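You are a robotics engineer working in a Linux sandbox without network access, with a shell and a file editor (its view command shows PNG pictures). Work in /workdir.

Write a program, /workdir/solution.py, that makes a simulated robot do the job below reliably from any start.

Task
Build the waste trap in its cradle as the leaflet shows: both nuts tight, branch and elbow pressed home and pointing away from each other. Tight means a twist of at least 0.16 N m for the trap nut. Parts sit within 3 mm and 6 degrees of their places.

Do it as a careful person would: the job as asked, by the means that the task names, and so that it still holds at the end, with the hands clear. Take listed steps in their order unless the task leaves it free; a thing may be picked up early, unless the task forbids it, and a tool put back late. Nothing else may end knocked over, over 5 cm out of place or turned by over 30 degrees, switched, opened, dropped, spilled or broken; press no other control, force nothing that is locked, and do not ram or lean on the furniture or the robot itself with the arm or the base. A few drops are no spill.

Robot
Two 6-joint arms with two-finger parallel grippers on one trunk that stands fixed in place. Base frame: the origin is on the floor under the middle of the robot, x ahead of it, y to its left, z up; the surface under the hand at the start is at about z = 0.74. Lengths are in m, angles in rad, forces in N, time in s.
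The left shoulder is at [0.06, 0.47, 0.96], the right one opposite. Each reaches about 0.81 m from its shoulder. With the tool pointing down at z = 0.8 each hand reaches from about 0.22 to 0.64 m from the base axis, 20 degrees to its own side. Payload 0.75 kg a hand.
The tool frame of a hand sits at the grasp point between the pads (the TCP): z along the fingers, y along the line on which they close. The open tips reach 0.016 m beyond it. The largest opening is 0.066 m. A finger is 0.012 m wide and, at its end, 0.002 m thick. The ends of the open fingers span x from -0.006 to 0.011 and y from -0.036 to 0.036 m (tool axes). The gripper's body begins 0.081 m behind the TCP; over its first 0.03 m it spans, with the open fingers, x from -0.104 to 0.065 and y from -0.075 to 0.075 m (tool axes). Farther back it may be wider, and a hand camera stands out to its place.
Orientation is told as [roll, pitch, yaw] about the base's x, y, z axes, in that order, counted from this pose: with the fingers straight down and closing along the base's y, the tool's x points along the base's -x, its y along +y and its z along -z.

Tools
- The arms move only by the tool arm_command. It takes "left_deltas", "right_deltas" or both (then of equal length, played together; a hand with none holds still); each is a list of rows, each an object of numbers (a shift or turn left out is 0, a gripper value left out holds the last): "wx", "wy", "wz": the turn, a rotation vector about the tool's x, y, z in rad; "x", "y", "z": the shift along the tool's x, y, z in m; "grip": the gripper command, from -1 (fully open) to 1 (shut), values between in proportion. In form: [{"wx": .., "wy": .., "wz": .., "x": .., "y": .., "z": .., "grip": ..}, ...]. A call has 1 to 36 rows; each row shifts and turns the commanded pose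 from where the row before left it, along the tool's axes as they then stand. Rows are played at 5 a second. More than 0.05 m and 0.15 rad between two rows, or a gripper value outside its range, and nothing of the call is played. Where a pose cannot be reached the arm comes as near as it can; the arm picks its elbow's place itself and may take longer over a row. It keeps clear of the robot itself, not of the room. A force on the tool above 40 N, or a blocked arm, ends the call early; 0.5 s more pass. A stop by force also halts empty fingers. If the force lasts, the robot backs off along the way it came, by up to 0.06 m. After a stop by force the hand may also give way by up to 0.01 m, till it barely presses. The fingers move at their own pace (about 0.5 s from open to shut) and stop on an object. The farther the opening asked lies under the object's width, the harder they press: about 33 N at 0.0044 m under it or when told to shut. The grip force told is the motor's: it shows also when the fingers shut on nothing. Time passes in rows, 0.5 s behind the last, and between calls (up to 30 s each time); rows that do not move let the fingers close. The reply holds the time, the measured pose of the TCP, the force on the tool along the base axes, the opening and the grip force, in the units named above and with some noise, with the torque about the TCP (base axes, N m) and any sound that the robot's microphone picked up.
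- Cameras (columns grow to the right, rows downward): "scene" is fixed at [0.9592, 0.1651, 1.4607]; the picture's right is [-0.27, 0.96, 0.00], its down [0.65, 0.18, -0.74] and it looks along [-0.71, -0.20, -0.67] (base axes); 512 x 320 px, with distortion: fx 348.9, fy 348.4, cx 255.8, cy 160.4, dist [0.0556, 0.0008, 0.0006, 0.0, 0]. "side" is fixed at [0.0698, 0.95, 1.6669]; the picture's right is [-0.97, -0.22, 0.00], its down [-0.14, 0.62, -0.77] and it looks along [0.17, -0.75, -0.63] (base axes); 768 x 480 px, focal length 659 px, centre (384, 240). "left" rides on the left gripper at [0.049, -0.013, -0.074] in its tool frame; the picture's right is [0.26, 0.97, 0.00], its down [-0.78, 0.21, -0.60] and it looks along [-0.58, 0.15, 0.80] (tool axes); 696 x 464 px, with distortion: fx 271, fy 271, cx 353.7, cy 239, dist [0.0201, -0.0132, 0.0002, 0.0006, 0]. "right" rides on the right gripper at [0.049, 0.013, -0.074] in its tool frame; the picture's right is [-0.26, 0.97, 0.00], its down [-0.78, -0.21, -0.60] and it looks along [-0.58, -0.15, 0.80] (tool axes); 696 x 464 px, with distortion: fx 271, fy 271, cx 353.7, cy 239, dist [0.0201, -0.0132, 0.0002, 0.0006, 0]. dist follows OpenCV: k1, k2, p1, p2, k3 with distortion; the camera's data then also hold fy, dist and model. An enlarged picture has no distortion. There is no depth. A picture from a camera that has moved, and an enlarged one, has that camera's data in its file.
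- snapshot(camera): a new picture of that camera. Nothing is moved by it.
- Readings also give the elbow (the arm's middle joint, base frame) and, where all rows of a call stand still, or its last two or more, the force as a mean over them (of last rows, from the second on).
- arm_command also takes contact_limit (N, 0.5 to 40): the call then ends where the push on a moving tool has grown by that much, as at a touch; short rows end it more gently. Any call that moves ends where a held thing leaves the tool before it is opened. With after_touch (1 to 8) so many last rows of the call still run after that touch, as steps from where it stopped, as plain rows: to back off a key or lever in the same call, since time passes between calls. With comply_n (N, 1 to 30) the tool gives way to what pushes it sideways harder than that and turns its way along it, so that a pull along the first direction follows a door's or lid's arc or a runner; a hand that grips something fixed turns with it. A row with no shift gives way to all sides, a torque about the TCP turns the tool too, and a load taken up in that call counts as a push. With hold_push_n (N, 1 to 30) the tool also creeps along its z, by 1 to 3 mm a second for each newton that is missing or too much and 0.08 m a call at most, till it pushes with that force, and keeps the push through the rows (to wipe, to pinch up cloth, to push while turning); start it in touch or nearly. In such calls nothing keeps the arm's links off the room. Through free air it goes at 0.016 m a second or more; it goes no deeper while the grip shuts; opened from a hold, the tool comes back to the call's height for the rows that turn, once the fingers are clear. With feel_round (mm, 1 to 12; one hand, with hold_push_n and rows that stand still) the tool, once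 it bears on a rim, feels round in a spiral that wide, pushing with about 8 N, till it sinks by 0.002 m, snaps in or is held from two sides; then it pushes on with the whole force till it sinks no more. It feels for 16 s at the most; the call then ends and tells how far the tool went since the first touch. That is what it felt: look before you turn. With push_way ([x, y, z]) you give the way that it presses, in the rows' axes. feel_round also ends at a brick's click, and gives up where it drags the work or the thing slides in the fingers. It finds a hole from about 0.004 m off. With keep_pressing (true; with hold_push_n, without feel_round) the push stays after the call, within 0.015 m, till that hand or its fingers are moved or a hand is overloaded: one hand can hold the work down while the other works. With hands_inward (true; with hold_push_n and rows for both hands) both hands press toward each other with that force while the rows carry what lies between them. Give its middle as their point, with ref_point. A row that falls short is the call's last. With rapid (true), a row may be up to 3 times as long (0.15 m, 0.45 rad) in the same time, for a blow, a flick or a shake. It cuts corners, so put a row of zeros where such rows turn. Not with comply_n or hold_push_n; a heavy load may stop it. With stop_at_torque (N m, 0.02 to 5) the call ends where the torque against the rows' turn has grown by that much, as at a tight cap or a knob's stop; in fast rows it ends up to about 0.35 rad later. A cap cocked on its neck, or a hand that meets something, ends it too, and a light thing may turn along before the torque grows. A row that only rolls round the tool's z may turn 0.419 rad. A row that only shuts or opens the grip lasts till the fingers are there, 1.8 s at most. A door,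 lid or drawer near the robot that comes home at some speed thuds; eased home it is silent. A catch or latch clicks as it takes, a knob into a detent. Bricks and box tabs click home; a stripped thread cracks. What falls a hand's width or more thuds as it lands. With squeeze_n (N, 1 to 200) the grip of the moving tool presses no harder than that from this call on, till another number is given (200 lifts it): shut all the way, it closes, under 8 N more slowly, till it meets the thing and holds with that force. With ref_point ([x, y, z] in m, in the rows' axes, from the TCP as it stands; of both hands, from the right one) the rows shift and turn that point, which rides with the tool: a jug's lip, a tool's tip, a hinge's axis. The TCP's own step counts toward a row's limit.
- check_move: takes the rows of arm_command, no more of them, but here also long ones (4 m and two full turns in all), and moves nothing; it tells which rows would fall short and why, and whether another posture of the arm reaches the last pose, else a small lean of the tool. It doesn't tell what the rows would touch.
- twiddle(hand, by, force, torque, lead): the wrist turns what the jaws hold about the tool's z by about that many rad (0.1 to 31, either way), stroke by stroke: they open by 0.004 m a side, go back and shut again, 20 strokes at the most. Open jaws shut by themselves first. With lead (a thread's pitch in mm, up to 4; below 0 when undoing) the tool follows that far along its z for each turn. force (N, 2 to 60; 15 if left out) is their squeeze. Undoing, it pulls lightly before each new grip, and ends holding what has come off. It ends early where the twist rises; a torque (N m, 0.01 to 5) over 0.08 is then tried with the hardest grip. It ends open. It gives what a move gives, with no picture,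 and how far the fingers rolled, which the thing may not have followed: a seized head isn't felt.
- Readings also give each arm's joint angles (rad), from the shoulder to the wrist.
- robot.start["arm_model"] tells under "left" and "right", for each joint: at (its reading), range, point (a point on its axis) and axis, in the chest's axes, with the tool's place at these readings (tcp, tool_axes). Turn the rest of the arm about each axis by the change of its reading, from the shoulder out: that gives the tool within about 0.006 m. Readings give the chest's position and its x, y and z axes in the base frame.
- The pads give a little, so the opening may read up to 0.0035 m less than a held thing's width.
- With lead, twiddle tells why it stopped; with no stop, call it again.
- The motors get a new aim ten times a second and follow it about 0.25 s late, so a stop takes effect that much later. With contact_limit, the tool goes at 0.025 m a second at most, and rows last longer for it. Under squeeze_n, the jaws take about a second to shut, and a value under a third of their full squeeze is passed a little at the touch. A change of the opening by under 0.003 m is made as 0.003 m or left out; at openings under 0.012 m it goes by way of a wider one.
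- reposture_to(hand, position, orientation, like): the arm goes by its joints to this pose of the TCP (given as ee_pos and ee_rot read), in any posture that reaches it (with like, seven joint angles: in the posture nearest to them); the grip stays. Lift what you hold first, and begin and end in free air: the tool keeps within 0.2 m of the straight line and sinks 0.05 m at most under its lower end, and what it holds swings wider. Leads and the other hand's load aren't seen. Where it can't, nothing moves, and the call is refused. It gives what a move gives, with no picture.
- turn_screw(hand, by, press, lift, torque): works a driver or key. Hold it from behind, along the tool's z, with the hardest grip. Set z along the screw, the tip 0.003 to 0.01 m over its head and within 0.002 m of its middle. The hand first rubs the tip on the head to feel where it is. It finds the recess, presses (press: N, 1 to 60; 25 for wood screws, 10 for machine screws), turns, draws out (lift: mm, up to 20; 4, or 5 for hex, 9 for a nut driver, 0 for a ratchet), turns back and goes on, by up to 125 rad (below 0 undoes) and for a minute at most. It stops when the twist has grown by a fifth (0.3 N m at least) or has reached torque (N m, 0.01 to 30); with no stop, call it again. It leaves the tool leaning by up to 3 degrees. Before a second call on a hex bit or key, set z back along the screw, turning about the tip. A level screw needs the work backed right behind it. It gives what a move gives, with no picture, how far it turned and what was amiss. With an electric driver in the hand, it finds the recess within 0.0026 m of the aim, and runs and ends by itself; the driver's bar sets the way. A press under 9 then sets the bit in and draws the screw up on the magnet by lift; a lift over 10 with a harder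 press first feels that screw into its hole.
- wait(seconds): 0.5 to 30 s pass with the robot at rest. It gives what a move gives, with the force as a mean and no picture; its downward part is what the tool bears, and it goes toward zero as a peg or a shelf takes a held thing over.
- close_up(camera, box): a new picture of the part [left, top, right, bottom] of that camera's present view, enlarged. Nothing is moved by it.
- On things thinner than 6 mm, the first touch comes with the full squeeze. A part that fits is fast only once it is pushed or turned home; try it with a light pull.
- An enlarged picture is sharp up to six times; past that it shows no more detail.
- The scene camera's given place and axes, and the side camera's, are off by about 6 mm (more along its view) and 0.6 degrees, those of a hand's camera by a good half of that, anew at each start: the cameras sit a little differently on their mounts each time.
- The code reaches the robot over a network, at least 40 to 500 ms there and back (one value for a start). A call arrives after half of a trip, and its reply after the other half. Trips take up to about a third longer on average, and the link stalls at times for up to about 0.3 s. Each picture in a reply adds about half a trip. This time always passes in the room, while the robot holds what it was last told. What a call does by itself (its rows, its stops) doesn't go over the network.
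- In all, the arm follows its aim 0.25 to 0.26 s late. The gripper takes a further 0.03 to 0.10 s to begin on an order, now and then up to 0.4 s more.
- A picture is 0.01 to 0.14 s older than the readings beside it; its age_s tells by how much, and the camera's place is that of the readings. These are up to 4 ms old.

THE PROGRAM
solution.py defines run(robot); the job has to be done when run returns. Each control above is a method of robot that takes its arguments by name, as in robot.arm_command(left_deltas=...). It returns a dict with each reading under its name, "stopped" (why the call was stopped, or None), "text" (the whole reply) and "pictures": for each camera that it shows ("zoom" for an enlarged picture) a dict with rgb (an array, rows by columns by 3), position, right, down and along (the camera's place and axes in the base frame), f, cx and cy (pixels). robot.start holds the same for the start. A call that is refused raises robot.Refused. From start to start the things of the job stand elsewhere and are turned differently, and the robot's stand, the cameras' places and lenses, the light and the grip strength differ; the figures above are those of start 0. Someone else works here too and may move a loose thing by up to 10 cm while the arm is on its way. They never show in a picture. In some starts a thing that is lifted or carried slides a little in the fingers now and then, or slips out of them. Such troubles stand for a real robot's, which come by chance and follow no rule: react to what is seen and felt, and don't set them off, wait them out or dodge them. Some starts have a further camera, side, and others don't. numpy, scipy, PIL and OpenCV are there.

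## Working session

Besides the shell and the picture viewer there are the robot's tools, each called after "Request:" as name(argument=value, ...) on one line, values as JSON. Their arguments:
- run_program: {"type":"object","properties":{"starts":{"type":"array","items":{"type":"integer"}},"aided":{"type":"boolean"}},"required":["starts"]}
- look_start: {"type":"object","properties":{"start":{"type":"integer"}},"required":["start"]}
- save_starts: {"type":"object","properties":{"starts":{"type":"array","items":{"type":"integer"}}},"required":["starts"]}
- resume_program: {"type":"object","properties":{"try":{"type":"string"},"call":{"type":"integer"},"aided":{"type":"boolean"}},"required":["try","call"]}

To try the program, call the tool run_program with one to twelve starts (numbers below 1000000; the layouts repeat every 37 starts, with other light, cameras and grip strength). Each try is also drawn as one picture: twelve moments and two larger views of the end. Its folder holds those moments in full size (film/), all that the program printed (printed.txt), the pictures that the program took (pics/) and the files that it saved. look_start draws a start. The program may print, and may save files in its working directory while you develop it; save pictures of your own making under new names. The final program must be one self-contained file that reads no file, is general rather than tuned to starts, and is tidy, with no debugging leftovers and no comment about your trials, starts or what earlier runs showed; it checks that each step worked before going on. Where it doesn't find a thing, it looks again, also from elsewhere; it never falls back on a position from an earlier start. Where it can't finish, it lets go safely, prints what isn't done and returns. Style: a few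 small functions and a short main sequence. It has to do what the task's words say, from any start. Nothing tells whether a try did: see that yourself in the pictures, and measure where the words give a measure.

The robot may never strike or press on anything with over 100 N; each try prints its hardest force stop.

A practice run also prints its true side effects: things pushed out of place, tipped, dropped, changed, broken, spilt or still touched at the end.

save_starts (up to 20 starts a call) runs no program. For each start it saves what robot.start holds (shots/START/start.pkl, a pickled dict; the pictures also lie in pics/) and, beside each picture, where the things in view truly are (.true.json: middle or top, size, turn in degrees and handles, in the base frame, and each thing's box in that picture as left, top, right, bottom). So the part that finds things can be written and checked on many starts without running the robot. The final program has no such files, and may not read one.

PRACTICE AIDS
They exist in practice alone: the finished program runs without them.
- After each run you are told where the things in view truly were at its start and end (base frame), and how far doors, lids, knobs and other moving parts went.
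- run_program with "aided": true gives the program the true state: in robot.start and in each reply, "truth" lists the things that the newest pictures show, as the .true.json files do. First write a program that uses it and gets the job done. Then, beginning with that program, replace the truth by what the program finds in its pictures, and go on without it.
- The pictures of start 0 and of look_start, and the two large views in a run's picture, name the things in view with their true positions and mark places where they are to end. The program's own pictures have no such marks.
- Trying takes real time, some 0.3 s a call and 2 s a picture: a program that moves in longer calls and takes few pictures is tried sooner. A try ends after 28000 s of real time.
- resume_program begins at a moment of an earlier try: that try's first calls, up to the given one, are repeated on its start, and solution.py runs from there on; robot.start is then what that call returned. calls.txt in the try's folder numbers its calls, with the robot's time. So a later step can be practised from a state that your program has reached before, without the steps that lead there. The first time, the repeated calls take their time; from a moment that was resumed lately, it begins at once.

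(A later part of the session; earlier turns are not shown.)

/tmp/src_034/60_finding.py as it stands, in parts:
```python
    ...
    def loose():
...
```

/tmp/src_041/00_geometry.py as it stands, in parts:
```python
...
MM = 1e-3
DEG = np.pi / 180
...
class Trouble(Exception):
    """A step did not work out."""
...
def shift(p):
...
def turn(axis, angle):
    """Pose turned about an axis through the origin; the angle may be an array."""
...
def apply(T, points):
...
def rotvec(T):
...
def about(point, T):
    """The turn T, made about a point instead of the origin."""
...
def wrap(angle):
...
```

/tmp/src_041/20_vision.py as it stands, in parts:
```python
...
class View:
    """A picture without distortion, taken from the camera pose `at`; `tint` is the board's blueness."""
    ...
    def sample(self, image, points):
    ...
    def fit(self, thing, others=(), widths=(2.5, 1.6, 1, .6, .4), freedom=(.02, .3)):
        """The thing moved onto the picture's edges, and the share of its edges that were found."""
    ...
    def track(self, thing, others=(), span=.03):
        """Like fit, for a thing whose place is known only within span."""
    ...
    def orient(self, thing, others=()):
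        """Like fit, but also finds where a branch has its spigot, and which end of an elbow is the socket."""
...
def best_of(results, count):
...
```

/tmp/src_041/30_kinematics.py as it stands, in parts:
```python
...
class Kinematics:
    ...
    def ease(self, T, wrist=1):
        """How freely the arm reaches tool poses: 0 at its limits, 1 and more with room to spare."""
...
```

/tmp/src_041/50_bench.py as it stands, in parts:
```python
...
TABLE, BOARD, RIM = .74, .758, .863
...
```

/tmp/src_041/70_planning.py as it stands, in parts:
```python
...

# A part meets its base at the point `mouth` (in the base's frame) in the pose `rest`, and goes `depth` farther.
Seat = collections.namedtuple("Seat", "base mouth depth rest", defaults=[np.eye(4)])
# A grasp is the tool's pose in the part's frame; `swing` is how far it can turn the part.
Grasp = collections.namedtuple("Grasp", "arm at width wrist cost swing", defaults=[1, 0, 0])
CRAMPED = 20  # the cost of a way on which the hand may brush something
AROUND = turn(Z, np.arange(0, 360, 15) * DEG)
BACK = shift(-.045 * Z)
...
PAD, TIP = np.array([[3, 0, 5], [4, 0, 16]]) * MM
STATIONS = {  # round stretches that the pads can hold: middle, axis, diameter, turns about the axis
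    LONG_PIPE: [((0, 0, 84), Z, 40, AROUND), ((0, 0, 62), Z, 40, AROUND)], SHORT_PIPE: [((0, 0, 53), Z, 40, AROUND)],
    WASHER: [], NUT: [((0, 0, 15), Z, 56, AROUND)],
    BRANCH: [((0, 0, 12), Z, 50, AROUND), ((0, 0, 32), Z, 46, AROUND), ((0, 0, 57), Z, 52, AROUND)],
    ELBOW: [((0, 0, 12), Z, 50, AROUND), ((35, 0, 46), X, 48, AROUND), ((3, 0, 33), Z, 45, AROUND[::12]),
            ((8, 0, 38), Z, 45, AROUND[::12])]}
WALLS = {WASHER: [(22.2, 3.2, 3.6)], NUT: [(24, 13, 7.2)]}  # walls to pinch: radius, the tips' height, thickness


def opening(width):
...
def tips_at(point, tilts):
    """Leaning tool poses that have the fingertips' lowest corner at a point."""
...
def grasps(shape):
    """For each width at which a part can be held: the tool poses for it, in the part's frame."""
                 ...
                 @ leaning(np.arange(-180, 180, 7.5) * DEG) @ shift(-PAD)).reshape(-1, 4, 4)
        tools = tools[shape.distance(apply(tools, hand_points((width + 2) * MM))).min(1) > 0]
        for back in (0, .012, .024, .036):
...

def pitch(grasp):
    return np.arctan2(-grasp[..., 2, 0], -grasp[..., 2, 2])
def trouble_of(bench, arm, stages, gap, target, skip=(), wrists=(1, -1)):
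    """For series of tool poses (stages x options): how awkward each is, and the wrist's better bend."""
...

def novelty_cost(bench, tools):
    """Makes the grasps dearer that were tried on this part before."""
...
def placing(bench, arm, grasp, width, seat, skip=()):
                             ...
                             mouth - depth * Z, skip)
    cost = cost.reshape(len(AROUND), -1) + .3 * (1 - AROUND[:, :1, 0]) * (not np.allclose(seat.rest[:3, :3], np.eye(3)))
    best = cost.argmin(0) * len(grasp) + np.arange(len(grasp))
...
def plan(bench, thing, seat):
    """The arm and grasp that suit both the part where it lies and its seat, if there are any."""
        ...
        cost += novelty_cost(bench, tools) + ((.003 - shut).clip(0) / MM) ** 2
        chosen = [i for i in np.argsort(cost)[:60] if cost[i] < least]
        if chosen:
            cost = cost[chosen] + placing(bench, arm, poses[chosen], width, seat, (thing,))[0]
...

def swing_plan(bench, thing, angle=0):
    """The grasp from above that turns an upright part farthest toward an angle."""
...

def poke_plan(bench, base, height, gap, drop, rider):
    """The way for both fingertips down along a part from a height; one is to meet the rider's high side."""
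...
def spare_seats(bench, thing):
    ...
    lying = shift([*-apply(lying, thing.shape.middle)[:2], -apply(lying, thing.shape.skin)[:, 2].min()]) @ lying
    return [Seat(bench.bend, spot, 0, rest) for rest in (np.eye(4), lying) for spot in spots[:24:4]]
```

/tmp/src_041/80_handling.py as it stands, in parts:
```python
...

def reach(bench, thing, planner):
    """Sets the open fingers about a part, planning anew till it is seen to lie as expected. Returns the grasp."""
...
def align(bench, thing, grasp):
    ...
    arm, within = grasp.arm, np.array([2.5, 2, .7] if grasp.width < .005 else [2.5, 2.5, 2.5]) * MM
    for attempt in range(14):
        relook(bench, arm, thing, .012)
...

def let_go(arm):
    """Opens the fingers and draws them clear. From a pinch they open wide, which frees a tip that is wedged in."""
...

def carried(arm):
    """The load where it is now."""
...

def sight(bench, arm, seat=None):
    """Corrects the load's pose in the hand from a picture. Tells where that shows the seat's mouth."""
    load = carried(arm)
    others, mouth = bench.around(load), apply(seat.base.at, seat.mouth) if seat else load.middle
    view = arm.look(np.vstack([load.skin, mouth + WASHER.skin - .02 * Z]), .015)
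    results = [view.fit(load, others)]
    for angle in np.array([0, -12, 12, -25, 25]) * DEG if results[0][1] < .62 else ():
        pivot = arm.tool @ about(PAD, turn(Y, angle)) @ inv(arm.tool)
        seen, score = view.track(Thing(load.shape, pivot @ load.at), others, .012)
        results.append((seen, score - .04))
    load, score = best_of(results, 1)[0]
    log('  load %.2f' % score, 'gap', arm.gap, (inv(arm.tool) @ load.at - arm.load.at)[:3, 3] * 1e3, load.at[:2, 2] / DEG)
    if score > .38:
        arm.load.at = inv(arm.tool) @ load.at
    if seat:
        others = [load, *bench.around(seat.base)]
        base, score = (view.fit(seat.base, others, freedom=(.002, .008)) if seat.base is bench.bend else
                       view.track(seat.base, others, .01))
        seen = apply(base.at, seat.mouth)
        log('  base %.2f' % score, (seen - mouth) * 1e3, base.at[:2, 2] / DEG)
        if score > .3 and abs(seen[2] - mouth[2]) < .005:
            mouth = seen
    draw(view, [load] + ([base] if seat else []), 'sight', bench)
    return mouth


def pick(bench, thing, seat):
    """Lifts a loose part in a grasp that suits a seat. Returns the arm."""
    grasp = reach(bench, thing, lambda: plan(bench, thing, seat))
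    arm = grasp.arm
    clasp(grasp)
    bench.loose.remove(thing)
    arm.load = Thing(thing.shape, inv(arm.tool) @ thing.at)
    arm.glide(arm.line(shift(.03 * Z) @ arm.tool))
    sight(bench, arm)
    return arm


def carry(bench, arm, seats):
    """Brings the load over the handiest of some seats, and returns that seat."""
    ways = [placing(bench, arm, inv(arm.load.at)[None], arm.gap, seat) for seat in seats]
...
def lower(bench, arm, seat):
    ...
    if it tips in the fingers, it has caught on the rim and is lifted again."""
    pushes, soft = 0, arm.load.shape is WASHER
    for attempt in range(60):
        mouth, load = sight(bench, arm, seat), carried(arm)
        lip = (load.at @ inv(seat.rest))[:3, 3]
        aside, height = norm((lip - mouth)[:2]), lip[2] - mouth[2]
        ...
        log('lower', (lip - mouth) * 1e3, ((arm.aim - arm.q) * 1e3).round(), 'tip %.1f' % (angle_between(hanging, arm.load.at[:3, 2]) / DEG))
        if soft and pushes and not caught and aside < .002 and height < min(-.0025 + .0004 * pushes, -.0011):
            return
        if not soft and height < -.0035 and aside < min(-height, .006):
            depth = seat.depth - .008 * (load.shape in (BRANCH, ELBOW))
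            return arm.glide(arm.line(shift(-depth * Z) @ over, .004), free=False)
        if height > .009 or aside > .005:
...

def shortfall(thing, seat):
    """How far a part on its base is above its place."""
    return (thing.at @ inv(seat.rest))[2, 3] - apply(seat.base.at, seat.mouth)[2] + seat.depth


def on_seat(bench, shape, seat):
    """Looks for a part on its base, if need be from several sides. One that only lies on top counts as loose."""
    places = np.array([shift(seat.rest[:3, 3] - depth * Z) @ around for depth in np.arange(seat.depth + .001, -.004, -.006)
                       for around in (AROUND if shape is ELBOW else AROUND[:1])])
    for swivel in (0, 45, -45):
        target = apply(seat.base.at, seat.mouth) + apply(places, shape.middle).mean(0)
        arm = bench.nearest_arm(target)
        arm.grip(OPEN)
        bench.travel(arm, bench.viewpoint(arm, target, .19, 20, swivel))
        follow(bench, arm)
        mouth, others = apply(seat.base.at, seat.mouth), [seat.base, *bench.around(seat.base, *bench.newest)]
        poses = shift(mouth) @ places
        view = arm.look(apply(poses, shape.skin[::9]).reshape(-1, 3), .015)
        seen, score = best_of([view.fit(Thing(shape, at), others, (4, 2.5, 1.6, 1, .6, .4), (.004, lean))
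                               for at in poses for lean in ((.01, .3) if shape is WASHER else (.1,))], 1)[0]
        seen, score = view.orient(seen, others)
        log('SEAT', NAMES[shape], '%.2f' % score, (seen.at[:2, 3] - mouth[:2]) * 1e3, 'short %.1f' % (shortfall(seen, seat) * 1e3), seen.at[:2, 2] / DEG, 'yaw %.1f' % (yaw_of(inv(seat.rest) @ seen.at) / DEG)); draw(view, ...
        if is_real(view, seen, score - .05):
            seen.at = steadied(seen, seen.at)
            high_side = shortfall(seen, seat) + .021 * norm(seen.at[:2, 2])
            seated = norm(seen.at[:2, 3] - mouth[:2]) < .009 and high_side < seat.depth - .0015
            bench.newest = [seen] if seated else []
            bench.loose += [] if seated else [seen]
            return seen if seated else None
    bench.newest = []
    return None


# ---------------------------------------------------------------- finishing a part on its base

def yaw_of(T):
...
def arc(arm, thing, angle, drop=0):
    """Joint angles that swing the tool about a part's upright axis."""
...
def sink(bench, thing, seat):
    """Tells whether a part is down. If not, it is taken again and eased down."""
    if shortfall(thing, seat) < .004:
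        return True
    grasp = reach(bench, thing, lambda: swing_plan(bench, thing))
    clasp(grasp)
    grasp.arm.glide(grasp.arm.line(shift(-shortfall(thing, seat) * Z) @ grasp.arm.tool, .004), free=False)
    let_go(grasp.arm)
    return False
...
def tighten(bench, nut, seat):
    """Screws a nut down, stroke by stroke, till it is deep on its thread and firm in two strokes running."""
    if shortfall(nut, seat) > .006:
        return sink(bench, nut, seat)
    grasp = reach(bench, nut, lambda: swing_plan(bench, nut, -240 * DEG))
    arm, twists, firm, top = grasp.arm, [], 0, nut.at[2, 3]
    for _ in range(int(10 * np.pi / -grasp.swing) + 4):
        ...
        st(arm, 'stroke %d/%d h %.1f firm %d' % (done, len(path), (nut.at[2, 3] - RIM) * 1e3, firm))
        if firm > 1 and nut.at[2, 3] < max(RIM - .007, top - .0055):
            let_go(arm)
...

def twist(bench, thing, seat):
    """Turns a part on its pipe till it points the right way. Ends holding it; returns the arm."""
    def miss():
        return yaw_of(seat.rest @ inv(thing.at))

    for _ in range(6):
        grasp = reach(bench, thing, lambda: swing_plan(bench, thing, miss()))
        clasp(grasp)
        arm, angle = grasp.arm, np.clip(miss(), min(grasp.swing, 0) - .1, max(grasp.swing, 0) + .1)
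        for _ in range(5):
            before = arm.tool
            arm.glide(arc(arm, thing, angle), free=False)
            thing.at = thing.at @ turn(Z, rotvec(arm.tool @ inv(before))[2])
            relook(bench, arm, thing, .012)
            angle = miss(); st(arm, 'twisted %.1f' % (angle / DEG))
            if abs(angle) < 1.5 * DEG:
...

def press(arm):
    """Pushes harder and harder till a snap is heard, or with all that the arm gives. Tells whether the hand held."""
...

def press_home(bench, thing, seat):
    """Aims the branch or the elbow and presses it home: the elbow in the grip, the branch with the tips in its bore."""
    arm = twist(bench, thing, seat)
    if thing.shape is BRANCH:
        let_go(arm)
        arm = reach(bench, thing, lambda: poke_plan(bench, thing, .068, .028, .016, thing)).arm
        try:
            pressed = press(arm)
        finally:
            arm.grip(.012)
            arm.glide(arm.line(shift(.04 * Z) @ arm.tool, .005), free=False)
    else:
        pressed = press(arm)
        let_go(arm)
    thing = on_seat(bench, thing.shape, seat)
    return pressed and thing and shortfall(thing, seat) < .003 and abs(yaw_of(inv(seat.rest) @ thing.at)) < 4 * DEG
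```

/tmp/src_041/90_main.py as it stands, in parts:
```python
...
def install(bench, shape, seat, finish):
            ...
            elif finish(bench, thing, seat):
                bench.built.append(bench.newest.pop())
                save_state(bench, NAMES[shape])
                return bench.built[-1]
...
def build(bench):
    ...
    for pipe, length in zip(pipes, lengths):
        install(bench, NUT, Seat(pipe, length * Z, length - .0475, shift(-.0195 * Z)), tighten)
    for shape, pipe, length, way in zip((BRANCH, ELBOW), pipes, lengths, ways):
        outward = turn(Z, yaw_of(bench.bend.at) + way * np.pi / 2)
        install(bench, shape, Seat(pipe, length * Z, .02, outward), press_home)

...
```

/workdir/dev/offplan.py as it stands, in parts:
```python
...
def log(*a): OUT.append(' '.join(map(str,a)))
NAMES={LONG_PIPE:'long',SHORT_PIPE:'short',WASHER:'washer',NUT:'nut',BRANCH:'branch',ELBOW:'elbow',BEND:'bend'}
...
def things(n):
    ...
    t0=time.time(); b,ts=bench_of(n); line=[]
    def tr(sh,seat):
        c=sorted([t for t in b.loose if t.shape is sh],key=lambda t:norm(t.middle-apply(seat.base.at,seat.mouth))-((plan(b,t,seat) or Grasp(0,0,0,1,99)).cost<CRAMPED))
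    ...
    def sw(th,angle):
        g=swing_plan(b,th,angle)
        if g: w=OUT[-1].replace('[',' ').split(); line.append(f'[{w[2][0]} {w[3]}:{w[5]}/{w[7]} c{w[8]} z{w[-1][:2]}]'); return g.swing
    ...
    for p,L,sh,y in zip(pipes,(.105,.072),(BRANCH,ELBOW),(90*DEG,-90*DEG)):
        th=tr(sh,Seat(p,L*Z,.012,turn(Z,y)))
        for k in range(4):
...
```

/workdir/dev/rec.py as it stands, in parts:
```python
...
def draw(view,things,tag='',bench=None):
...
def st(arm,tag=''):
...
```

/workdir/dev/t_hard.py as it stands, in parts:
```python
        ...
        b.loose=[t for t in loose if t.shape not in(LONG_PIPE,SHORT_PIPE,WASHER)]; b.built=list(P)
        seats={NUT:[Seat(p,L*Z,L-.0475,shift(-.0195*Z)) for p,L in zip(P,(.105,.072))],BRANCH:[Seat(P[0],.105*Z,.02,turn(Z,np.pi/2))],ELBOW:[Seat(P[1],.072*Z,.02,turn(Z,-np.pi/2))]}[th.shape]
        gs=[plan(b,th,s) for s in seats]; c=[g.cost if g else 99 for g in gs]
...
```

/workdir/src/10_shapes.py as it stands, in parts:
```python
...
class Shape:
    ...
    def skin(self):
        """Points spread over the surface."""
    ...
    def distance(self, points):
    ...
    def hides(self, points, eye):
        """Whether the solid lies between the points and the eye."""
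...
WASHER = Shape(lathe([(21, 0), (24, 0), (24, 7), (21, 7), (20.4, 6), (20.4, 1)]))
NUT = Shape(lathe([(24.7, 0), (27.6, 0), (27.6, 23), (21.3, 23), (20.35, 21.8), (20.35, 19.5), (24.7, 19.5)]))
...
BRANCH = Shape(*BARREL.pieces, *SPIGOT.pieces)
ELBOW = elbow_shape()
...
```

```bash
cd /workdir && python3 - <<'EOF'
def sub(path, old, new, count=1):
    s=open(path).read(); assert s.count(old)>=1, (path, old)
    if count==1: assert s.count(old)==1, (path, old, s.count(old))
    open(path,'w').write(s.replace(old,new))
def block(path, start, end, new):
    s=open(path).read(); a=s.index(start); b=s.index(end,a) if end else len(s)
    open(path,'w').write(s[:a]+new+s[b:])
P='src/70_planning.py'
sub(P,'''# A part meets its base at the point `mouth` (in the base's frame) in the pose `rest`, and goes `depth` farther.
Seat = collections.namedtuple("Seat", "base mouth depth rest", defaults=[np.eye(4)])''',
'''# A part meets its base at the point `mouth` (in the base's frame) in the pose `rest`. From there it slides
# down by `depth`, and is then screwed or pressed down by `home`.
Seat = collections.namedtuple("Seat", "base mouth depth home rest", defaults=[0, np.eye(4)])''')
sub(P,"WALLS = {WASHER: [(22.2, 3.2, 3.6)], NUT: [(24, 13, 7.2)]}  # walls to pinch: radius, the tips' height, thickness\n",
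"""WALLS = {WASHER: [(22.2, 3.7, 3.6)], NUT: [(23.5, 17, 7.2)]}  # walls to pinch: radius, the tips' height, thickness
STEM = apply(AROUND[::2, None], [[.02, 0, -.006], [.02, 0, -.018]]).reshape(-1, 3)  # a pipe just under a part
""")
block(P,'''        tools = tools[shape.distance(apply(tools, hand_points((width + 2) * MM)))''','def pitch(','''        families.append((width * MM, tools[shape.distance(apply(tools, hand_points((width + 2) * MM))).min(1) > 0]))
    for radius, height, thickness in np.multiply(WALLS.get(shape, []), MM):
        pinches = np.concatenate([tips_at([0, y, height], np.arange(-30, 46, 7.5) * DEG) for y in (radius, -radius)])
        families.append((thickness, (AROUND[:, None] @ pinches).reshape(-1, 4, 4)))
    for back in (0, .004, .008, .012, .024, .036):
        families = [(width, tools[shape.distance(apply(tools, hand_points(opening(width)) - back * Z)).min(1) > .0025])
                    for width, tools in families]
    return families


''')
sub(P,'''def novelty_cost(''','''def blindness_cost(arm, shape, grasp, width):
    """Makes a grasp dearer in which the fingers or the part hide the pipe that it is to go on."""
    view = View(arm.lens, grasp @ arm.mount, arm.blind_spots(grasp, width))
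    seen = np.mean((view.sample(view.free, STEM) > 0) & ~shape.hides(STEM, view.eye))
    return 5 * max(.5 - seen, 0) + CRAMPED * (seen < .2)


def novelty_cost(''')
sub(P,"+ .3 * (1 - AROUND[:, :1, 0])","+ .5 * (1 - AROUND[:, :1, 0])")
sub(P,'''        chosen = [i for i in np.argsort(cost)[:60] if cost[i] < least]
''','''        for i in np.flatnonzero(cost < least) if thing.shape in (BRANCH, ELBOW) and seat.depth else ():
            cost[i] += blindness_cost(arm, thing.shape, poses[i], width)
        chosen = [i for i in np.argsort(cost)[:60] if cost[i] < least]
''')
block(P,'def swing_plan(','def poke_plan(','''def shortfall(thing, seat):
    """How far a part on its base is above its final place."""
    return thing.at[2, 3] - final_place(seat)[2, 3]


def final_place(seat):
    return shift(apply(seat.base.at, seat.mouth) - (seat.depth + seat.home) * Z) @ seat.rest


def swing_plan(bench, thing, seat, angle=0):
    """The grasp from above that turns a part on its base farthest toward an angle, and can take it down."""
    best, parts, down = None, np.linspace(0, 1, int(abs(angle) / (10 * DEG)) + 2), shift(-shortfall(thing, seat) * Z)
    for arm, (width, poses) in itertools.product(bench.arms, grasps(thing.shape)[:len(STATIONS[thing.shape])]):
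        poses = poses[(pitch(poses) > -.1) & (poses[:, 2, 2] < -.55) & (np.abs(poses[:, 2, 1]) < .1)]
        tools, pads = thing.at @ turn(Z, parts * angle)[:, None] @ poses, apply(poses, PAD)
        stages = np.array([down @ tools, [tools[0] @ BACK, *tools[1:]]]).reshape(2, -1, 4, 4)
        cost = trouble_of(bench, arm, stages, opening(width), apply(down, thing.middle), (thing,), (1,))[0]
        cost = cost.reshape(len(parts), -1)
        cost[1:][np.abs(np.diff(arm.joints(tools, 1), axis=0)).max(-1) > .5] = np.inf
        cost = (np.maximum.accumulate(cost) - 4 * np.sqrt(parts)[:, None] + pitch(poses) + 10 * width
                + 60 * norm(pads[:, :2], axis=1) - 6 * pads[:, 2] + .3 * novelty_cost(bench, tools[0]))[1:]
        if cost.size and cost.min() < (best.cost if best else np.inf):
            step, i = np.unravel_index(cost.argmin(), cost.shape)
            best = Grasp(arm, poses[i], width, 1, cost.min(), parts[step + 1] * angle)
    if best: log('swing', NAMES[thing.shape], best.arm.name, '%.0f of %.0f' % (best.swing / DEG, angle / DEG), 'pitch %.0f' % (pitch(best.at) / DEG), '%.1f' % best.cost, apply(best.at, PAD) * 1e3)
    return best


''')
sub(P,"Seat(bench.bend, spot, 0, rest)","Seat(bench.bend, spot, 0, 0, rest)")

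H='src/80_handling.py'
block(H,'def reach(','def carried(','''def standoff(bench, arm, tool, wrist):
    """A tool pose drawn back till no part is beside or between the fingers, as far as there is room."""
    x, y, z = apply(inv(tool), np.vstack([thing.skin for thing in bench.things()])).T
    nearest = z[(np.abs(x - .005) < .02) & (np.abs(y) < .046) & (z > -.08)].min(initial=-.003)
    tools = tool @ shift(np.outer(np.linspace(-.045, nearest - .042, 6), Z))
    room = bench.clearance(tools, hand_points(OPEN))
    free = (arm.kin.ease(tools, wrist) > .1) & (room > min(room[0], .01) - .003)
    return tools[np.flatnonzero(free).max(initial=0)]


def reach(bench, thing, planner):
    """Sets the open fingers about a part, planning anew till it is seen to lie as expected. Returns the grasp."""
    for _ in range(5):
        grasp = planner()
        if not grasp:
            raise Trouble("no hand can get at it")
        arm, planned = grasp.arm, thing.at @ grasp.at
        arm.grip(opening(grasp.width))
        bench.travel(arm, arm.joints(standoff(bench, arm, planned, grasp.wrist), grasp.wrist))
        watch(bench, arm, thing, .03)
        change = inv(planned) @ thing.at @ grasp.at
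        if norm(change[:3, 3]) < .012 and norm(rotvec(change)) < 9 * DEG:
            break
    else:
        raise Trouble("it looks different from each side")
    bench.tried_grasps.append(planned)
    move_to(arm, thing.at @ grasp.at @ shift(-.022 * Z))
    watch(bench, arm, thing)
    move_to(arm, thing.at @ grasp.at @ shift(-.004 * (grasp.width < .01) * Z))
    align(bench, thing, grasp)
    return grasp


def watch(bench, arm, thing, span=.012):
    if relook(bench, arm, thing, span) is False and relook(bench, arm, thing, 2 * span) is False:
        raise Trouble("it is no longer where it was")


def move_to(arm, T):
    if norm(rotvec(inv(arm.tool) @ T)) > 20 * DEG:
        raise Trouble("it does not lie as it seemed to")
    if not arm.glide(arm.line(T, .006)):
        raise Trouble("the hand met something")


def align(bench, thing, grasp):
    """Corrects the fingers till they are seen at their place about a part."""
    arm, within = grasp.arm, np.array([2, 2, .55] if grasp.width < .01 else [2.5, 2.5, 2.5]) * MM
    for attempt in range(14):
        relook(bench, arm, thing, .012)
        miss = apply(grasp.at, TIP) - apply(inv(thing.at) @ arm.tool, TIP)
        log('  miss', miss * 1e3)
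        if (np.abs(miss) < within * (1 + attempt / 12)).all():
            return
        if norm(miss) < .007:
            arm.nudge(thing.at @ grasp.at, apply(arm.tool, TIP))
        elif attempt < 3:
            move_to(arm, thing.at @ grasp.at)
        else:
            break
    raise Trouble("the fingers do not get to their place")


def clasp(grasp, squeeze=200):
    grasp.arm.grip(0, squeeze_n=squeeze); st(grasp.arm, 'shut')
    if not max(grasp.width - .009, .001) < grasp.arm.gap < 1.06 * grasp.width + .003:
        raise Trouble("the fingers did not close on it")


def let_go(bench, arm):
    """Opens the fingers and draws them clear. From a pinch they open wide, which frees a tip that is wedged in."""
    pinch, arm.load = arm.gap < .012, None
    arm.grip(.029 if pinch else opening(arm.gap + .002))
    clear = shift(.05 * Z) @ arm.tool if pinch else standoff(bench, arm, arm.tool, arm.wrist)
    arm.glide(arm.line(clear, .005), free=False); log('clear', (arm.tool[:3, 3] - clear[:3, 3]) * 1e3)


''')
block(H,'def sight(','def carry(','''def sight(bench, arm, seat=None):
    """Corrects the load's pose in the hand from a picture. Tells where that shows the seat's mouth, if it does."""
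    load = carried(arm)
    others, mouth = bench.around(load), apply(seat.base.at, seat.mouth) if seat else load.middle
    view = arm.look(np.vstack([load.skin, mouth + WASHER.skin - .02 * Z]), .015)
    results = [view.fit(load, others)]
    for angle in np.array([0, -12, 12, -25, 25]) * DEG if results[0][1] < .62 else ():
        pivot = arm.tool @ about(PAD, turn(Y, angle)) @ inv(arm.tool)
        seen, score = view.track(Thing(load.shape, pivot @ load.at), others, .012)
        results.append((seen, score - .04))
    load, score = best_of(results, 1)[0]
    log('  load %.2f' % score, 'gap', arm.gap, (inv(arm.tool) @ load.at - arm.load.at)[:3, 3] * 1e3, load.at[:2, 2] / DEG)
    if score > .38:
        arm.load.at = inv(arm.tool) @ load.at
    if not seat: draw(view, [load], 'sight', bench)
    if seat:
        nuts = [part for part in bench.built if part.shape is NUT and seat.base.distance(part.middle) < .02]
        base, others = Thing(joined(seat.base, *nuts), seat.base.at), [load, *bench.around(seat.base, *nuts)]
        base, score = (view.fit(base, others, freedom=(.002, .008)) if seat.base is bench.bend else
                       view.fit(base, others, (4, 2.5, 1.6, 1, .6, .4), (.005, .03)) if nuts else
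                       view.track(base, others, .01))
        seen = apply(base.at, seat.mouth)
        log('  base %.2f' % score, (seen - mouth) * 1e3, base.at[:2, 2] / DEG); draw(view, [load, base], 'sight', bench)
        return seen if score > .3 and abs(seen[2] - mouth[2]) < .005 else None


def pick(bench, thing, seat):
    """Lifts a loose part in a grasp that suits a seat. Returns the arm."""
    grasp = reach(bench, thing, lambda: plan(bench, thing, seat))
    arm = grasp.arm
    clasp(grasp)
    bench.loose.remove(thing)
    arm.load = Thing(thing.shape, inv(arm.tool) @ thing.at)
    arm.glide(arm.line(shift(.03 * Z) @ arm.tool))
    sight(bench, arm)
    log('FREE', apply(inv(arm.load.at), finger_points(0, [TIP[2]]))[..., 2].min() * 1e3)
    if thing.shape is WASHER and apply(inv(arm.load.at), finger_points(0, [TIP[2]]))[..., 2].min() < .0022:
        raise Trouble("it is pinched too deep to go over the pipe")
    return arm


''')
sub(H,'''    pushes, soft = 0, arm.load.shape is WASHER
    for attempt in range(60):
        mouth, load = sight(bench, arm, seat), carried(arm)
''','''    pushes, soft, mouth = 0, arm.load.shape is WASHER, apply(seat.base.at, seat.mouth)
    for attempt in range(40):
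        seen, load = sight(bench, arm, seat), carried(arm)
        mouth = mouth if seen is None else seen
''')
sub(H,'''            depth = seat.depth - .008 * (load.shape in (BRANCH, ELBOW))
            return arm.glide(arm.line(shift(-depth * Z) @ over, .004), free=False)''','''            return arm.glide(arm.line(shift(-seat.depth * Z) @ over, .004), free=False)''')
sub(H,"not caught and aside < .002 and height < min(-.0025 + .0004 * pushes, -.0011)","not caught and aside < .0016 and height < min(-.0028 + .0003 * pushes, -.0017)")
s=open(H).read().replace('let_go(arm)','let_go(bench, arm)').replace('let_go(grasp.arm)','let_go(bench, grasp.arm)'); open(H,'w').write(s)
block(H,'def shortfall(','# ---------------------------------------------------------------- finishing','''def spot_on_seat(bench, arm, shape, seat, yaw):
    """The part that a picture shows somewhere on its way down the base, or None."""
    turns = AROUND if shape is ELBOW else [turn(Z, yaw)]
    poses = np.array([shift(final_place(seat)[:3, 3] + height * Z) @ T for T in turns
                      for height in np.arange(-.001, seat.depth + seat.home + .004, .006)])
    view, others = arm.look(apply(poses, shape.skin[::9]).reshape(-1, 3), .015), bench.around(seat.base, *bench.newest)
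    seen = best_of([view.fit(Thing(shape, at), [seat.base, *others], (4, 2.5, 1.6, 1, .6, .4), (.004, lean))
                    for at in poses for lean in ((.01, .3) if shape is WASHER else (.1,))], 1)[0][0]
    seen, score = view.orient(seen, [seat.base, *others])
    log('SEAT', NAMES[shape], '%.2f' % score, (seen.at - final_place(seat))[:2, 3] * 1e3, 'short %.1f' % (shortfall(seen, seat) * 1e3), seen.at[:2, 2] / DEG, 'yaw %.1f' % (yaw_of(inv(seat.rest) @ seen.at) / DEG)); draw(view, [seen], 'seat', bench)
    return Thing(shape, steadied(seen, seen.at)) if is_real(view, seen, score - .05) else None


def on_seat(bench, shape, seat):
    """Looks for a part on its base, if need be from several sides. One that only lies on top counts as loose.
    The branch's spigot is believed only where it was expected, or where it is seen twice."""
    yaws, found, trap_seen = [yaw_of(thing.at) for thing in bench.newest], None, False
    for swivel in (0, 45, -45):
        target = apply(final_place(seat), shape.middle) + (seat.depth + seat.home) / 2 * Z
        arm = bench.nearest_arm(target)
        arm.grip(OPEN)
        bench.travel(arm, bench.viewpoint(arm, target, .19, 20, swivel))
        trap_seen |= follow(bench, arm)
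        seen = spot_on_seat(bench, arm, shape, seat, yaws[0] if yaws else 0)
        if seen:
            found = seen
            if shape is not BRANCH or any(abs(wrap(yaw - yaw_of(seen.at))) < 20 * DEG for yaw in yaws):
                break
            yaws.append(yaw_of(seen.at))
    if not found and not trap_seen:
        raise Trouble("the trap is no longer where it was")
    bench.newest = []
    if found:
        high_side = shortfall(found, seat) + .021 * norm(found.at[:2, 2])
        seated = norm((found.at - final_place(seat))[:2, 3]) < .01 and high_side < seat.depth + seat.home - .0015
        (bench.newest if seated else bench.loose).append(found)
    return found if bench.newest else None


''')
sub(H,"lambda: swing_plan(bench, thing))","lambda: swing_plan(bench, thing, seat))")
sub(H,'''    if shortfall(thing, seat) < .004:
        return True
    grasp = reach(bench, thing, lambda: swing_plan(bench, thing, seat))
    clasp(grasp)
    grasp.arm.glide(grasp.arm.line(shift(-shortfall(thing, seat) * Z) @ grasp.arm.tool, .004), free=False)
''','''    if shortfall(thing, seat) < .004:
        return True
    grasp = reach(bench, thing, lambda: swing_plan(bench, thing, seat))
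    clasp(grasp)
    grasp.arm.glide(grasp.arm.line(shift((seat.home - shortfall(thing, seat)) * Z) @ grasp.arm.tool, .004), free=False)
''')
sub(H,"    if shortfall(nut, seat) > .006:","    if shortfall(nut, seat) > seat.home + .006:")
sub(H,"swing_plan(bench, nut, -240 * DEG)","swing_plan(bench, nut, seat, -240 * DEG)")
sub(H,"nut.at[2, 3] < max(RIM - .007, top - .0055)","shortfall(nut, seat) < max(.0045, first - .0055)")
sub(H,"arm, twists, firm, top = grasp.arm, [], 0, nut.at[2, 3]","arm, twists, firm, first = grasp.arm, [], 0, shortfall(nut, seat)")
block(H,'def twist(','def press(','''def twist(bench, thing, seat):
    """Tells whether a part on its pipe points the right way. If not, it is turned as far as one grasp allows."""
    miss = yaw_of(seat.rest @ inv(thing.at))
    if abs(miss) < 3 * DEG:
        return True
    grasp = reach(bench, thing, lambda: swing_plan(bench, thing, seat, miss))
    clasp(grasp)
    before = grasp.arm.tool
    grasp.arm.glide(arc(grasp.arm, thing, grasp.swing), free=False)
    thing.at = thing.at @ turn(Z, rotvec(grasp.arm.tool @ inv(before))[2]); st(grasp.arm, 'twisted %.1f' % (rotvec(grasp.arm.tool @ inv(before))[2] / DEG))
    let_go(bench, grasp.arm)
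    return False


''')
block(H,'def press_home(',None,'''def press_home(bench, thing, seat):
    """Aims the branch or the elbow and presses it home: the elbow in the grip, the branch with the tips in its bore."""
    if not twist(bench, thing, seat):
        return False
    if thing.shape is BRANCH:
        arm = reach(bench, thing, lambda: poke_plan(bench, thing, .068, .028, .016, thing)).arm
        try:
            pressed = press(arm)
        finally:
            arm.grip(.012)
            arm.glide(arm.line(shift(.05 * Z) @ arm.tool, .005), free=False)
    else:
        grasp = reach(bench, thing, lambda: swing_plan(bench, thing, seat))
        clasp(grasp)
        pressed = press(grasp.arm)
        let_go(bench, grasp.arm)
    thing = on_seat(bench, thing.shape, seat)
    return pressed and thing and shortfall(thing, seat) < .003 and abs(yaw_of(inv(seat.rest) @ thing.at)) < 4.5 * DEG

''')
M='src/90_main.py'
sub(M,"                bench.built.append(bench.newest.pop())\n","                bench.newest = []\n                bench.built.append(Thing(shape, final_place(seat)))\n")
sub(M,"length - .0475, shift(-.0195 * Z))","length - .0475, .0094, shift(-.0195 * Z))")
sub(M,"Seat(pipe, length * Z, .02, outward)","Seat(pipe, length * Z, .012, .008, outward)")
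sub(M,"range(14)","range(16)")
EOF
sed -i 's/L-.0475,shift/L-.0475,.0094,shift/; s/Seat(p,L\*Z,.012,turn/Seat(p,L*Z,.012,.008,turn/; s/g=swing_plan(b,th,angle)/g=swing_plan(b,th,LAST[0],angle)/; s/^    def tr(sh,seat):/    LAST=[0]\n    def tr(sh,seat):\n        LAST[0]=seat/' dev/offplan.py; sed -i 's/L-.0475,shift/L-.0475,.0094,shift/; s/,.02,turn/,.012,.008,turn/g' dev/t_hard.py
cd dev; (FROM=4 python3 offplan.py $(seq 0 18) > /tmp/h1.txt 2>&1 & FROM=4 python3 offplan.py $(seq 19 36) > /tmp/h2.txt 2>&1; wait); cat /tmp/h1.txt /tmp/h2.txt | cut -c1-330
```

```text
0 0.40 0.00 nul 2.1/15/15|[l -173:-240/22 c-1.5 z15]|nur 1.6/-0/0|[r -144:-240/22 c-1.8 z15]|brr 1.4/52/36|[l 45:45/15 c-3.6 z57]|poke left pitch 15 0.5|elr 2.4/90/47|[r 0:0/7 c-3.4 z33] 36s
1 0.40 0.00 nur 2.2/45/45|[l -173:-240/22 c-1.5 z15]|nul 2.2/45/45|[r -144:-240/22 c-1.8 z15]|brl 2.1/75/19|[l 0:0/7 c-3.6 z57]|poke left pitch 15 0.5|elr 1.7/37/12|[r 0:0/7 c-3.4 z33] 25s
2 0.40 -0.15 nur 2.1/15/15|[r -125:-240/22 c-1.0 z15]|nur 4.0/45/45|[r -173:-240/22 c-2.1 z15]|brl 1.8/52/36|[r -105:-105/-0 c-3.8 z57]|poke right pitch -0 0.0|elr 3.6/142/27|[r -15:-15/-0 c-3.5 z33] 27s
3 0.55 -0.05 Rr31.5>nul 2.1/37/37|[l -67:-240/45 c-0.3 z15]|Rl2.4>nur 1.8/22/22|[r -86:-240/22 c-1.1 z15]|brl 1.1/52/39|[l 15:15/45 c-3.0 z57]|poke right pitch 45 1.6|elr 2.1/82/22|[r 0:0/30 c-3.0 z12] 27s
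4 0.40 0.05 nul 2.1/15/15|[l -211:-240/22 c-1.8 z15]|nur 2.0/7/7|[r -115:-240/22 c-1.5 z15]|brl 1.8/52/38|[l -75:-75/-0 c-3.8 z57]|poke left pitch -0 0.2|Rl5.3>elr 3.9/-90/43|[r 0:0/15 c-3.3 z33] 34s
5 0.45 0.10 nul 2.1/15/15|[l -192:-240/22 c-1.7 z15]|nur 2.2/45/45|[r -77:-240/37 c-0.8 z15]|brl 2.1/67/21|[l 0:0/-0 c-3.8 z57]|poke left pitch -0 0.2|elr 2.0/90/53|[r 0:0/37 c-2.9 z12] 24s
6 0.45 -0.10 nur 2.1/15/15|[l -86:-240/37 c-0.7 z15]|nur 2.2/45/45|[r -163:-240/22 c-2.0 z15]|brl 1.1/52/39|[r 15:15/15 c-3.6 z57]|poke right pitch 15 0.7|elr 5.3/38/12|[r 60:60/15 c-3.3 z33] 23s
7 0.40 -0.05 nur 2.2/45/45|[l -144:-240/22 c-1.2 z15]|Rl2.3>nur 1.5/-0/0|[r -163:-240/22 c-2.0 z15]|brl 1.1/52/36|[r 0:0/15 c-3.5 z57]|poke left pitch 22 0.8|elr 2.2/90/47|[r 0:0/-0 c-3.5 z33] 47s
8 0.45 0.05 nul 2.1/15/15|[l -163:-240/22 c-1.4 z15]|nur 2.2/45/45|[r -106:-240/30 c-1.3 z15]|brl 1.7/60/28|[l -75:-75/7 c-3.6 z57]|poke left pitch 15 0.5|elr 1.8/75/54|[r 0:0/22 c-3.2 z12] 22s
9 0.45 0.10 nul 2.1/15/15|[l -192:-240/22 c-1.7 z15]|nur 2.2/45/45|[r -77:-240/37 c-0.8 z15]|brl 1.3/52/38|[l 0:0/-0 c-3.8 z57]|poke left pitch -0 0.2|elr 4.5/-90/53|[r 0:0/37 c-2.9 z12] 26s
10 0.50 0.05 nul 2.1/15/15|[l -134:-240/22 c-1.1 z15]|nur 2.1/52/52|[r -86:-240/37 c-0.9 z15]|brl 1.5/52/39|[l -75:-75/22 c-3.4 z57]|poke left pitch 22 0.8|elr 1.9/75/57|[r 0:0/37 c-2.9 z12] 19s
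11 0.40 0.10 nul 2.1/15/15|[l -211:-240/22 c-1.8 z15]|nur 2.2/45/45|[r -115:-240/37 c-1.2 z15]|brl 2.2/82/6|[l -60:-60/-0 c-3.8 z57]|poke left pitch -0 -0.0|elr 4.2/75/54|[l 0:0/-0 c-3.4 z33] 28s
12 0.45 0.10 nul 2.1/15/15|[l -192:-240/22 c-1.7 z15]|nul 1.8/7/7|[r -77:-240/37 c-0.8 z15]|brl 1.3/52/39|[l -45:-45/-0 c-3.8 z57]|poke left pitch -0 0.2|elr 2.5/90/43|[r 0:0/37 c-2.9 z12] 31s
13 0.45 0.00 nul 2.1/15/15|[l -144:-240/22 c-1.2 z15]|nur 1.7/7/7|[r -115:-240/22 c-1.5 z15]|brl 1.5/52/36|[l -75:-75/22 c-3.4 z57]|poke left pitch 22 0.8|elr 2.0/90/43|[r 0:0/15 c-3.3 z33] 24s
14 0.40 0.05 nul 2.1/15/15|[l -211:-240/22 c-1.8 z15]|nur 1.9/7/7|[r -115:-240/22 c-1.5 z15]|brl 6.2/105/21|[l -90:-90/-0 c-3.8 z57]|poke left pitch -0 0.2|elr 3.7/97/36|[r 15:15/15 c-3.3 z33] 36s
15 0.50 -0.05 nul 2.2/45/45|[l -96:-240/37 c-0.8 z15]|Rl2.3>nur 1.6/7/7|[r -115:-240/30 c-1.4 z15]|brl 1.4/52/38|[r 30:30/30 c-3.2 z57]|poke right pitch 30 1.2|Rr3.2>ell 3.6/112/32|[r 39:135/52 c-0.8 z12]|[r 96:96/30 c-2.2 z38] 58s
16 0.45 0.00 nul 2.1/15/15|[l -144:-240/22 c-1.2 z15]|nur 0.7/7/7|[r -115:-240/22 c-1.5 z15]|brl 1.9/67/24|[l 0:0/15 c-3.5 z57]|poke left pitch 22 0.8|elr 3.0/127/28|[r -15:-15/22 c-3.2 z12] 24s
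17 0.40 0.05 nul 2.2/45/45|[l -211:-240/22 c-1.8 z15]|nur 1.9/7/7|[r -115:-240/22 c-1.5 z15]|brl 2.4/67/24|[l -75:-75/-0 c-3.8 z57]|poke left pitch -0 0.2|ell 4.1/-90/43|[r 60:60/15 c-3.3 z33] 27s
18 0.40 0.15 nul 2.1/15/15|[l -211:-240/22 c-1.8 z15]|nul 2.0/7/7|[l -67:-240/22 c-0.9 z15]|brl 1.8/52/38|[l -75:-75/-0 c-3.8 z57]|poke left pitch -0 -0.0|ell 5.1/-90/53|[l 45:45/7 c-3.4 z33] 34s
19 0.40 0.00 nul 2.1/15/15|[l -173:-240/22 c-1.5 z15]|nur 1.6/-0/0|[r -144:-240/22 c-1.8 z15]|brl 1.4/52/36|[l -60:-60/7 c-3.6 z57]|poke left pitch 15 0.5|elr 2.5/82/52|[r 0:0/7 c-3.4 z33] 35s
20 0.40 0.00 nul 2.2/45/45|[l -173:-240/22 c-1.5 z15]|nur 1.6/-0/0|[r -144:-240/22 c-1.8 z15]|brl 1.1/52/36|[l 0:0/7 c-3.6 z57]|poke left pitch 15 0.5|elr 4.3/150/45|[r -30:-30/7 c-3.4 z33] 27s
21 0.40 0.05 nul 2.1/15/15|[l -211:-240/22 c-1.8 z15]|nur 1.9/7/7|[r -115:-240/22 c-1.5 z15]|brl 1.4/52/36|[l -60:-60/-0 c-3.8 z57]|poke left pitch -0 0.2|elr 2.1/82/22|[r 0:0/15 c-3.3 z33] 27s
22 0.40 -0.05 nul 2.1/15/15|[l -144:-240/22 c-1.2 z15]|nur 1.6/-0/0|[r -163:-240/22 c-2.0 z15]|brl 1.1/52/36|[r 0:0/15 c-3.5 z57]|poke left pitch 22 0.8|Rr3.0>elr 3.9/-90/43|[r 0:0/-0 c-3.5 z33] 37s
23 0.55 -0.10 nur 2.2/45/45|[r -29:-240/45 c0.2 z15]|Rl2.5>nur 1.7/15/15|[r -106:-240/22 c-1.3 z15]|brl 3.7/97/16|[r -96:-135/45 c-2.2 z57]|[r -39:-39/37 c-3.2 z57]|poke right pitch 37 1.3|elr 2.3/90/43|[r 0:0/22 c-3.2 z12] 29s
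24 0.40 0.00 nul 2.1/15/15|[l -173:-240/22 c-1.5 z15]|nur 1.6/-0/0|[r -144:-240/22 c-1.8 z15]|brl 2.0/90/3|[l 0:0/7 c-3.6 z57]|poke left pitch 15 0.5|elr 6.9/-97/47|[r 30:30/7 c-3.4 z33] 29s
25 0.55 0.05 nul 2.2/45/45|[l -115:-240/37 c-1.0 z15]|Rl2.4>nul 2.8/37/37|[r -58:-240/37 c-0.4 z15]|brl 1.1/52/36|[l 0:0/30 c-3.3 z57]|poke left pitch 30 1.0|elr 2.0/90/47|[r 0:0/52 c-2.3 z12] 45s
26 0.40 0.05 nul 2.1/15/15|[l -211:-240/22 c-1.8 z15]|nur 1.9/7/7|[r -115:-240/22 c-1.5 z15]|brl 1.1/52/36|[l 0:0/-0 c-3.8 z57]|poke left pitch -0 0.2|elr 1.7/37/12|[r 0:0/15 c-3.3 z33] 28s
27 0.45 0.10 nul 2.1/15/15|[l -192:-240/22 c-1.7 z15]|nul 1.8/7/7|[r -77:-240/37 c-0.8 z15]|brl 1.4/52/36|[l -60:-60/-0 c-3.8 z57]|poke left pitch -0 0.2|elr 2.8/75/51|[r 0:0/37 c-2.9 z12] 29s
28 0.50 -0.05 nul 2.2/45/45|[l -96:-240/37 c-0.9 z15]|nur 1.7/7/7|[r -115:-240/30 c-1.4 z15]|brl 1.1/52/36|[r 15:15/30 c-3.3 z57]|poke right pitch 30 1.2|elr 1.8/67/54|[r 0:0/15 c-3.3 z33] 18s
29 0.40 -0.05 nul 2.1/15/15|[l -144:-240/22 c-1.2 z15]|nur 1.7/7/7|[r -163:-240/22 c-2.0 z15]|brl 2.0/67/21|[l -75:-75/22 c-3.4 z57]|poke left pitch 22 0.8|elr 2.0/90/43|[r 0:0/-0 c-3.5 z33] 28s
30 0.40 0.05 nul 2.1/15/15|[l -211:-240/22 c-1.8 z15]|nur 1.9/7/7|[r -115:-240/22 c-1.5 z15]|brl 1.4/52/36|[l -60:-60/-0 c-3.8 z57]|poke left pitch -0 0.1|elr 2.0/90/43|[r 0:0/15 c-3.3 z33] 29s
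31 0.45 0.10 nul 2.1/15/15|[l -192:-240/22 c-1.7 z15]|nur 1.2/30/30|[r -77:-240/37 c-0.8 z15]|brl 3.9/105/17|[l -90:-90/-0 c-3.8 z57]|poke left pitch -0 0.2|elr 2.1/82/22|[r 0:0/37 c-2.9 z12] 27s
32 0.40 -0.05 nur 3.0/45/45|[l -144:-240/22 c-1.2 z15]|nul 2.4/45/45|[r -163:-240/22 c-2.0 z15]|brl 1.5/52/36|[l -75:-75/22 c-3.4 z57]|poke left pitch 22 0.8|Rl6.3>elr 3.4/75/54|[r 0:0/-0 c-3.5 z33] 44s
33 0.50 -0.05 nul 2.2/45/45|[l -96:-240/37 c-0.9 z15]|nur 1.7/7/7|[r -115:-240/30 c-1.4 z15]|brl 1.9/60/28|[l -95:-105/45 c-2.6 z12]|[r -10:-10/30 c-3.3 z57]|poke right pitch 30 1.2|elr 5.5/105/44|[r 60:60/15 c-3.3 z33] 26s
34 0.40 0.15 nul 2.1/15/15|[l -211:-240/22 c-1.8 z15]|nul 1.7/7/7|[l -67:-240/22 c-0.9 z15]|brl 1.3/60/28|[l 0:0/-0 c-3.8 z57]|poke left pitch -0 -0.0|elr 4.3/90/28|[l 90:90/22 c-2.3 z38] 36s
35 0.40 0.00 nul 2.1/15/15|[l -173:-240/22 c-1.5 z15]|nur 1.7/-0/0|[r -144:-240/22 c-1.8 z15]|brl 1.3/60/28|[l 0:0/7 c-3.6 z57]|poke left pitch 15 0.5|Rr5.4>elr 2.5/37/12|[r 0:0/7 c-3.4 z33] 39s
36 0.45 -0.10 nur 2.1/15/15|[l -86:-240/37 c-0.6 z15]|nur 2.3/45/45|[r -163:-240/22 c-2.0 z15]|brl 1.8/60/28|[r -80:-90/30 c-3.1 z57]|[r -10:-10/15 c-3.6 z57]|poke right pitch 15 0.7|elr 3.8/135/38|[r -15:-15/-0 c-3.5 z33] 26s
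```

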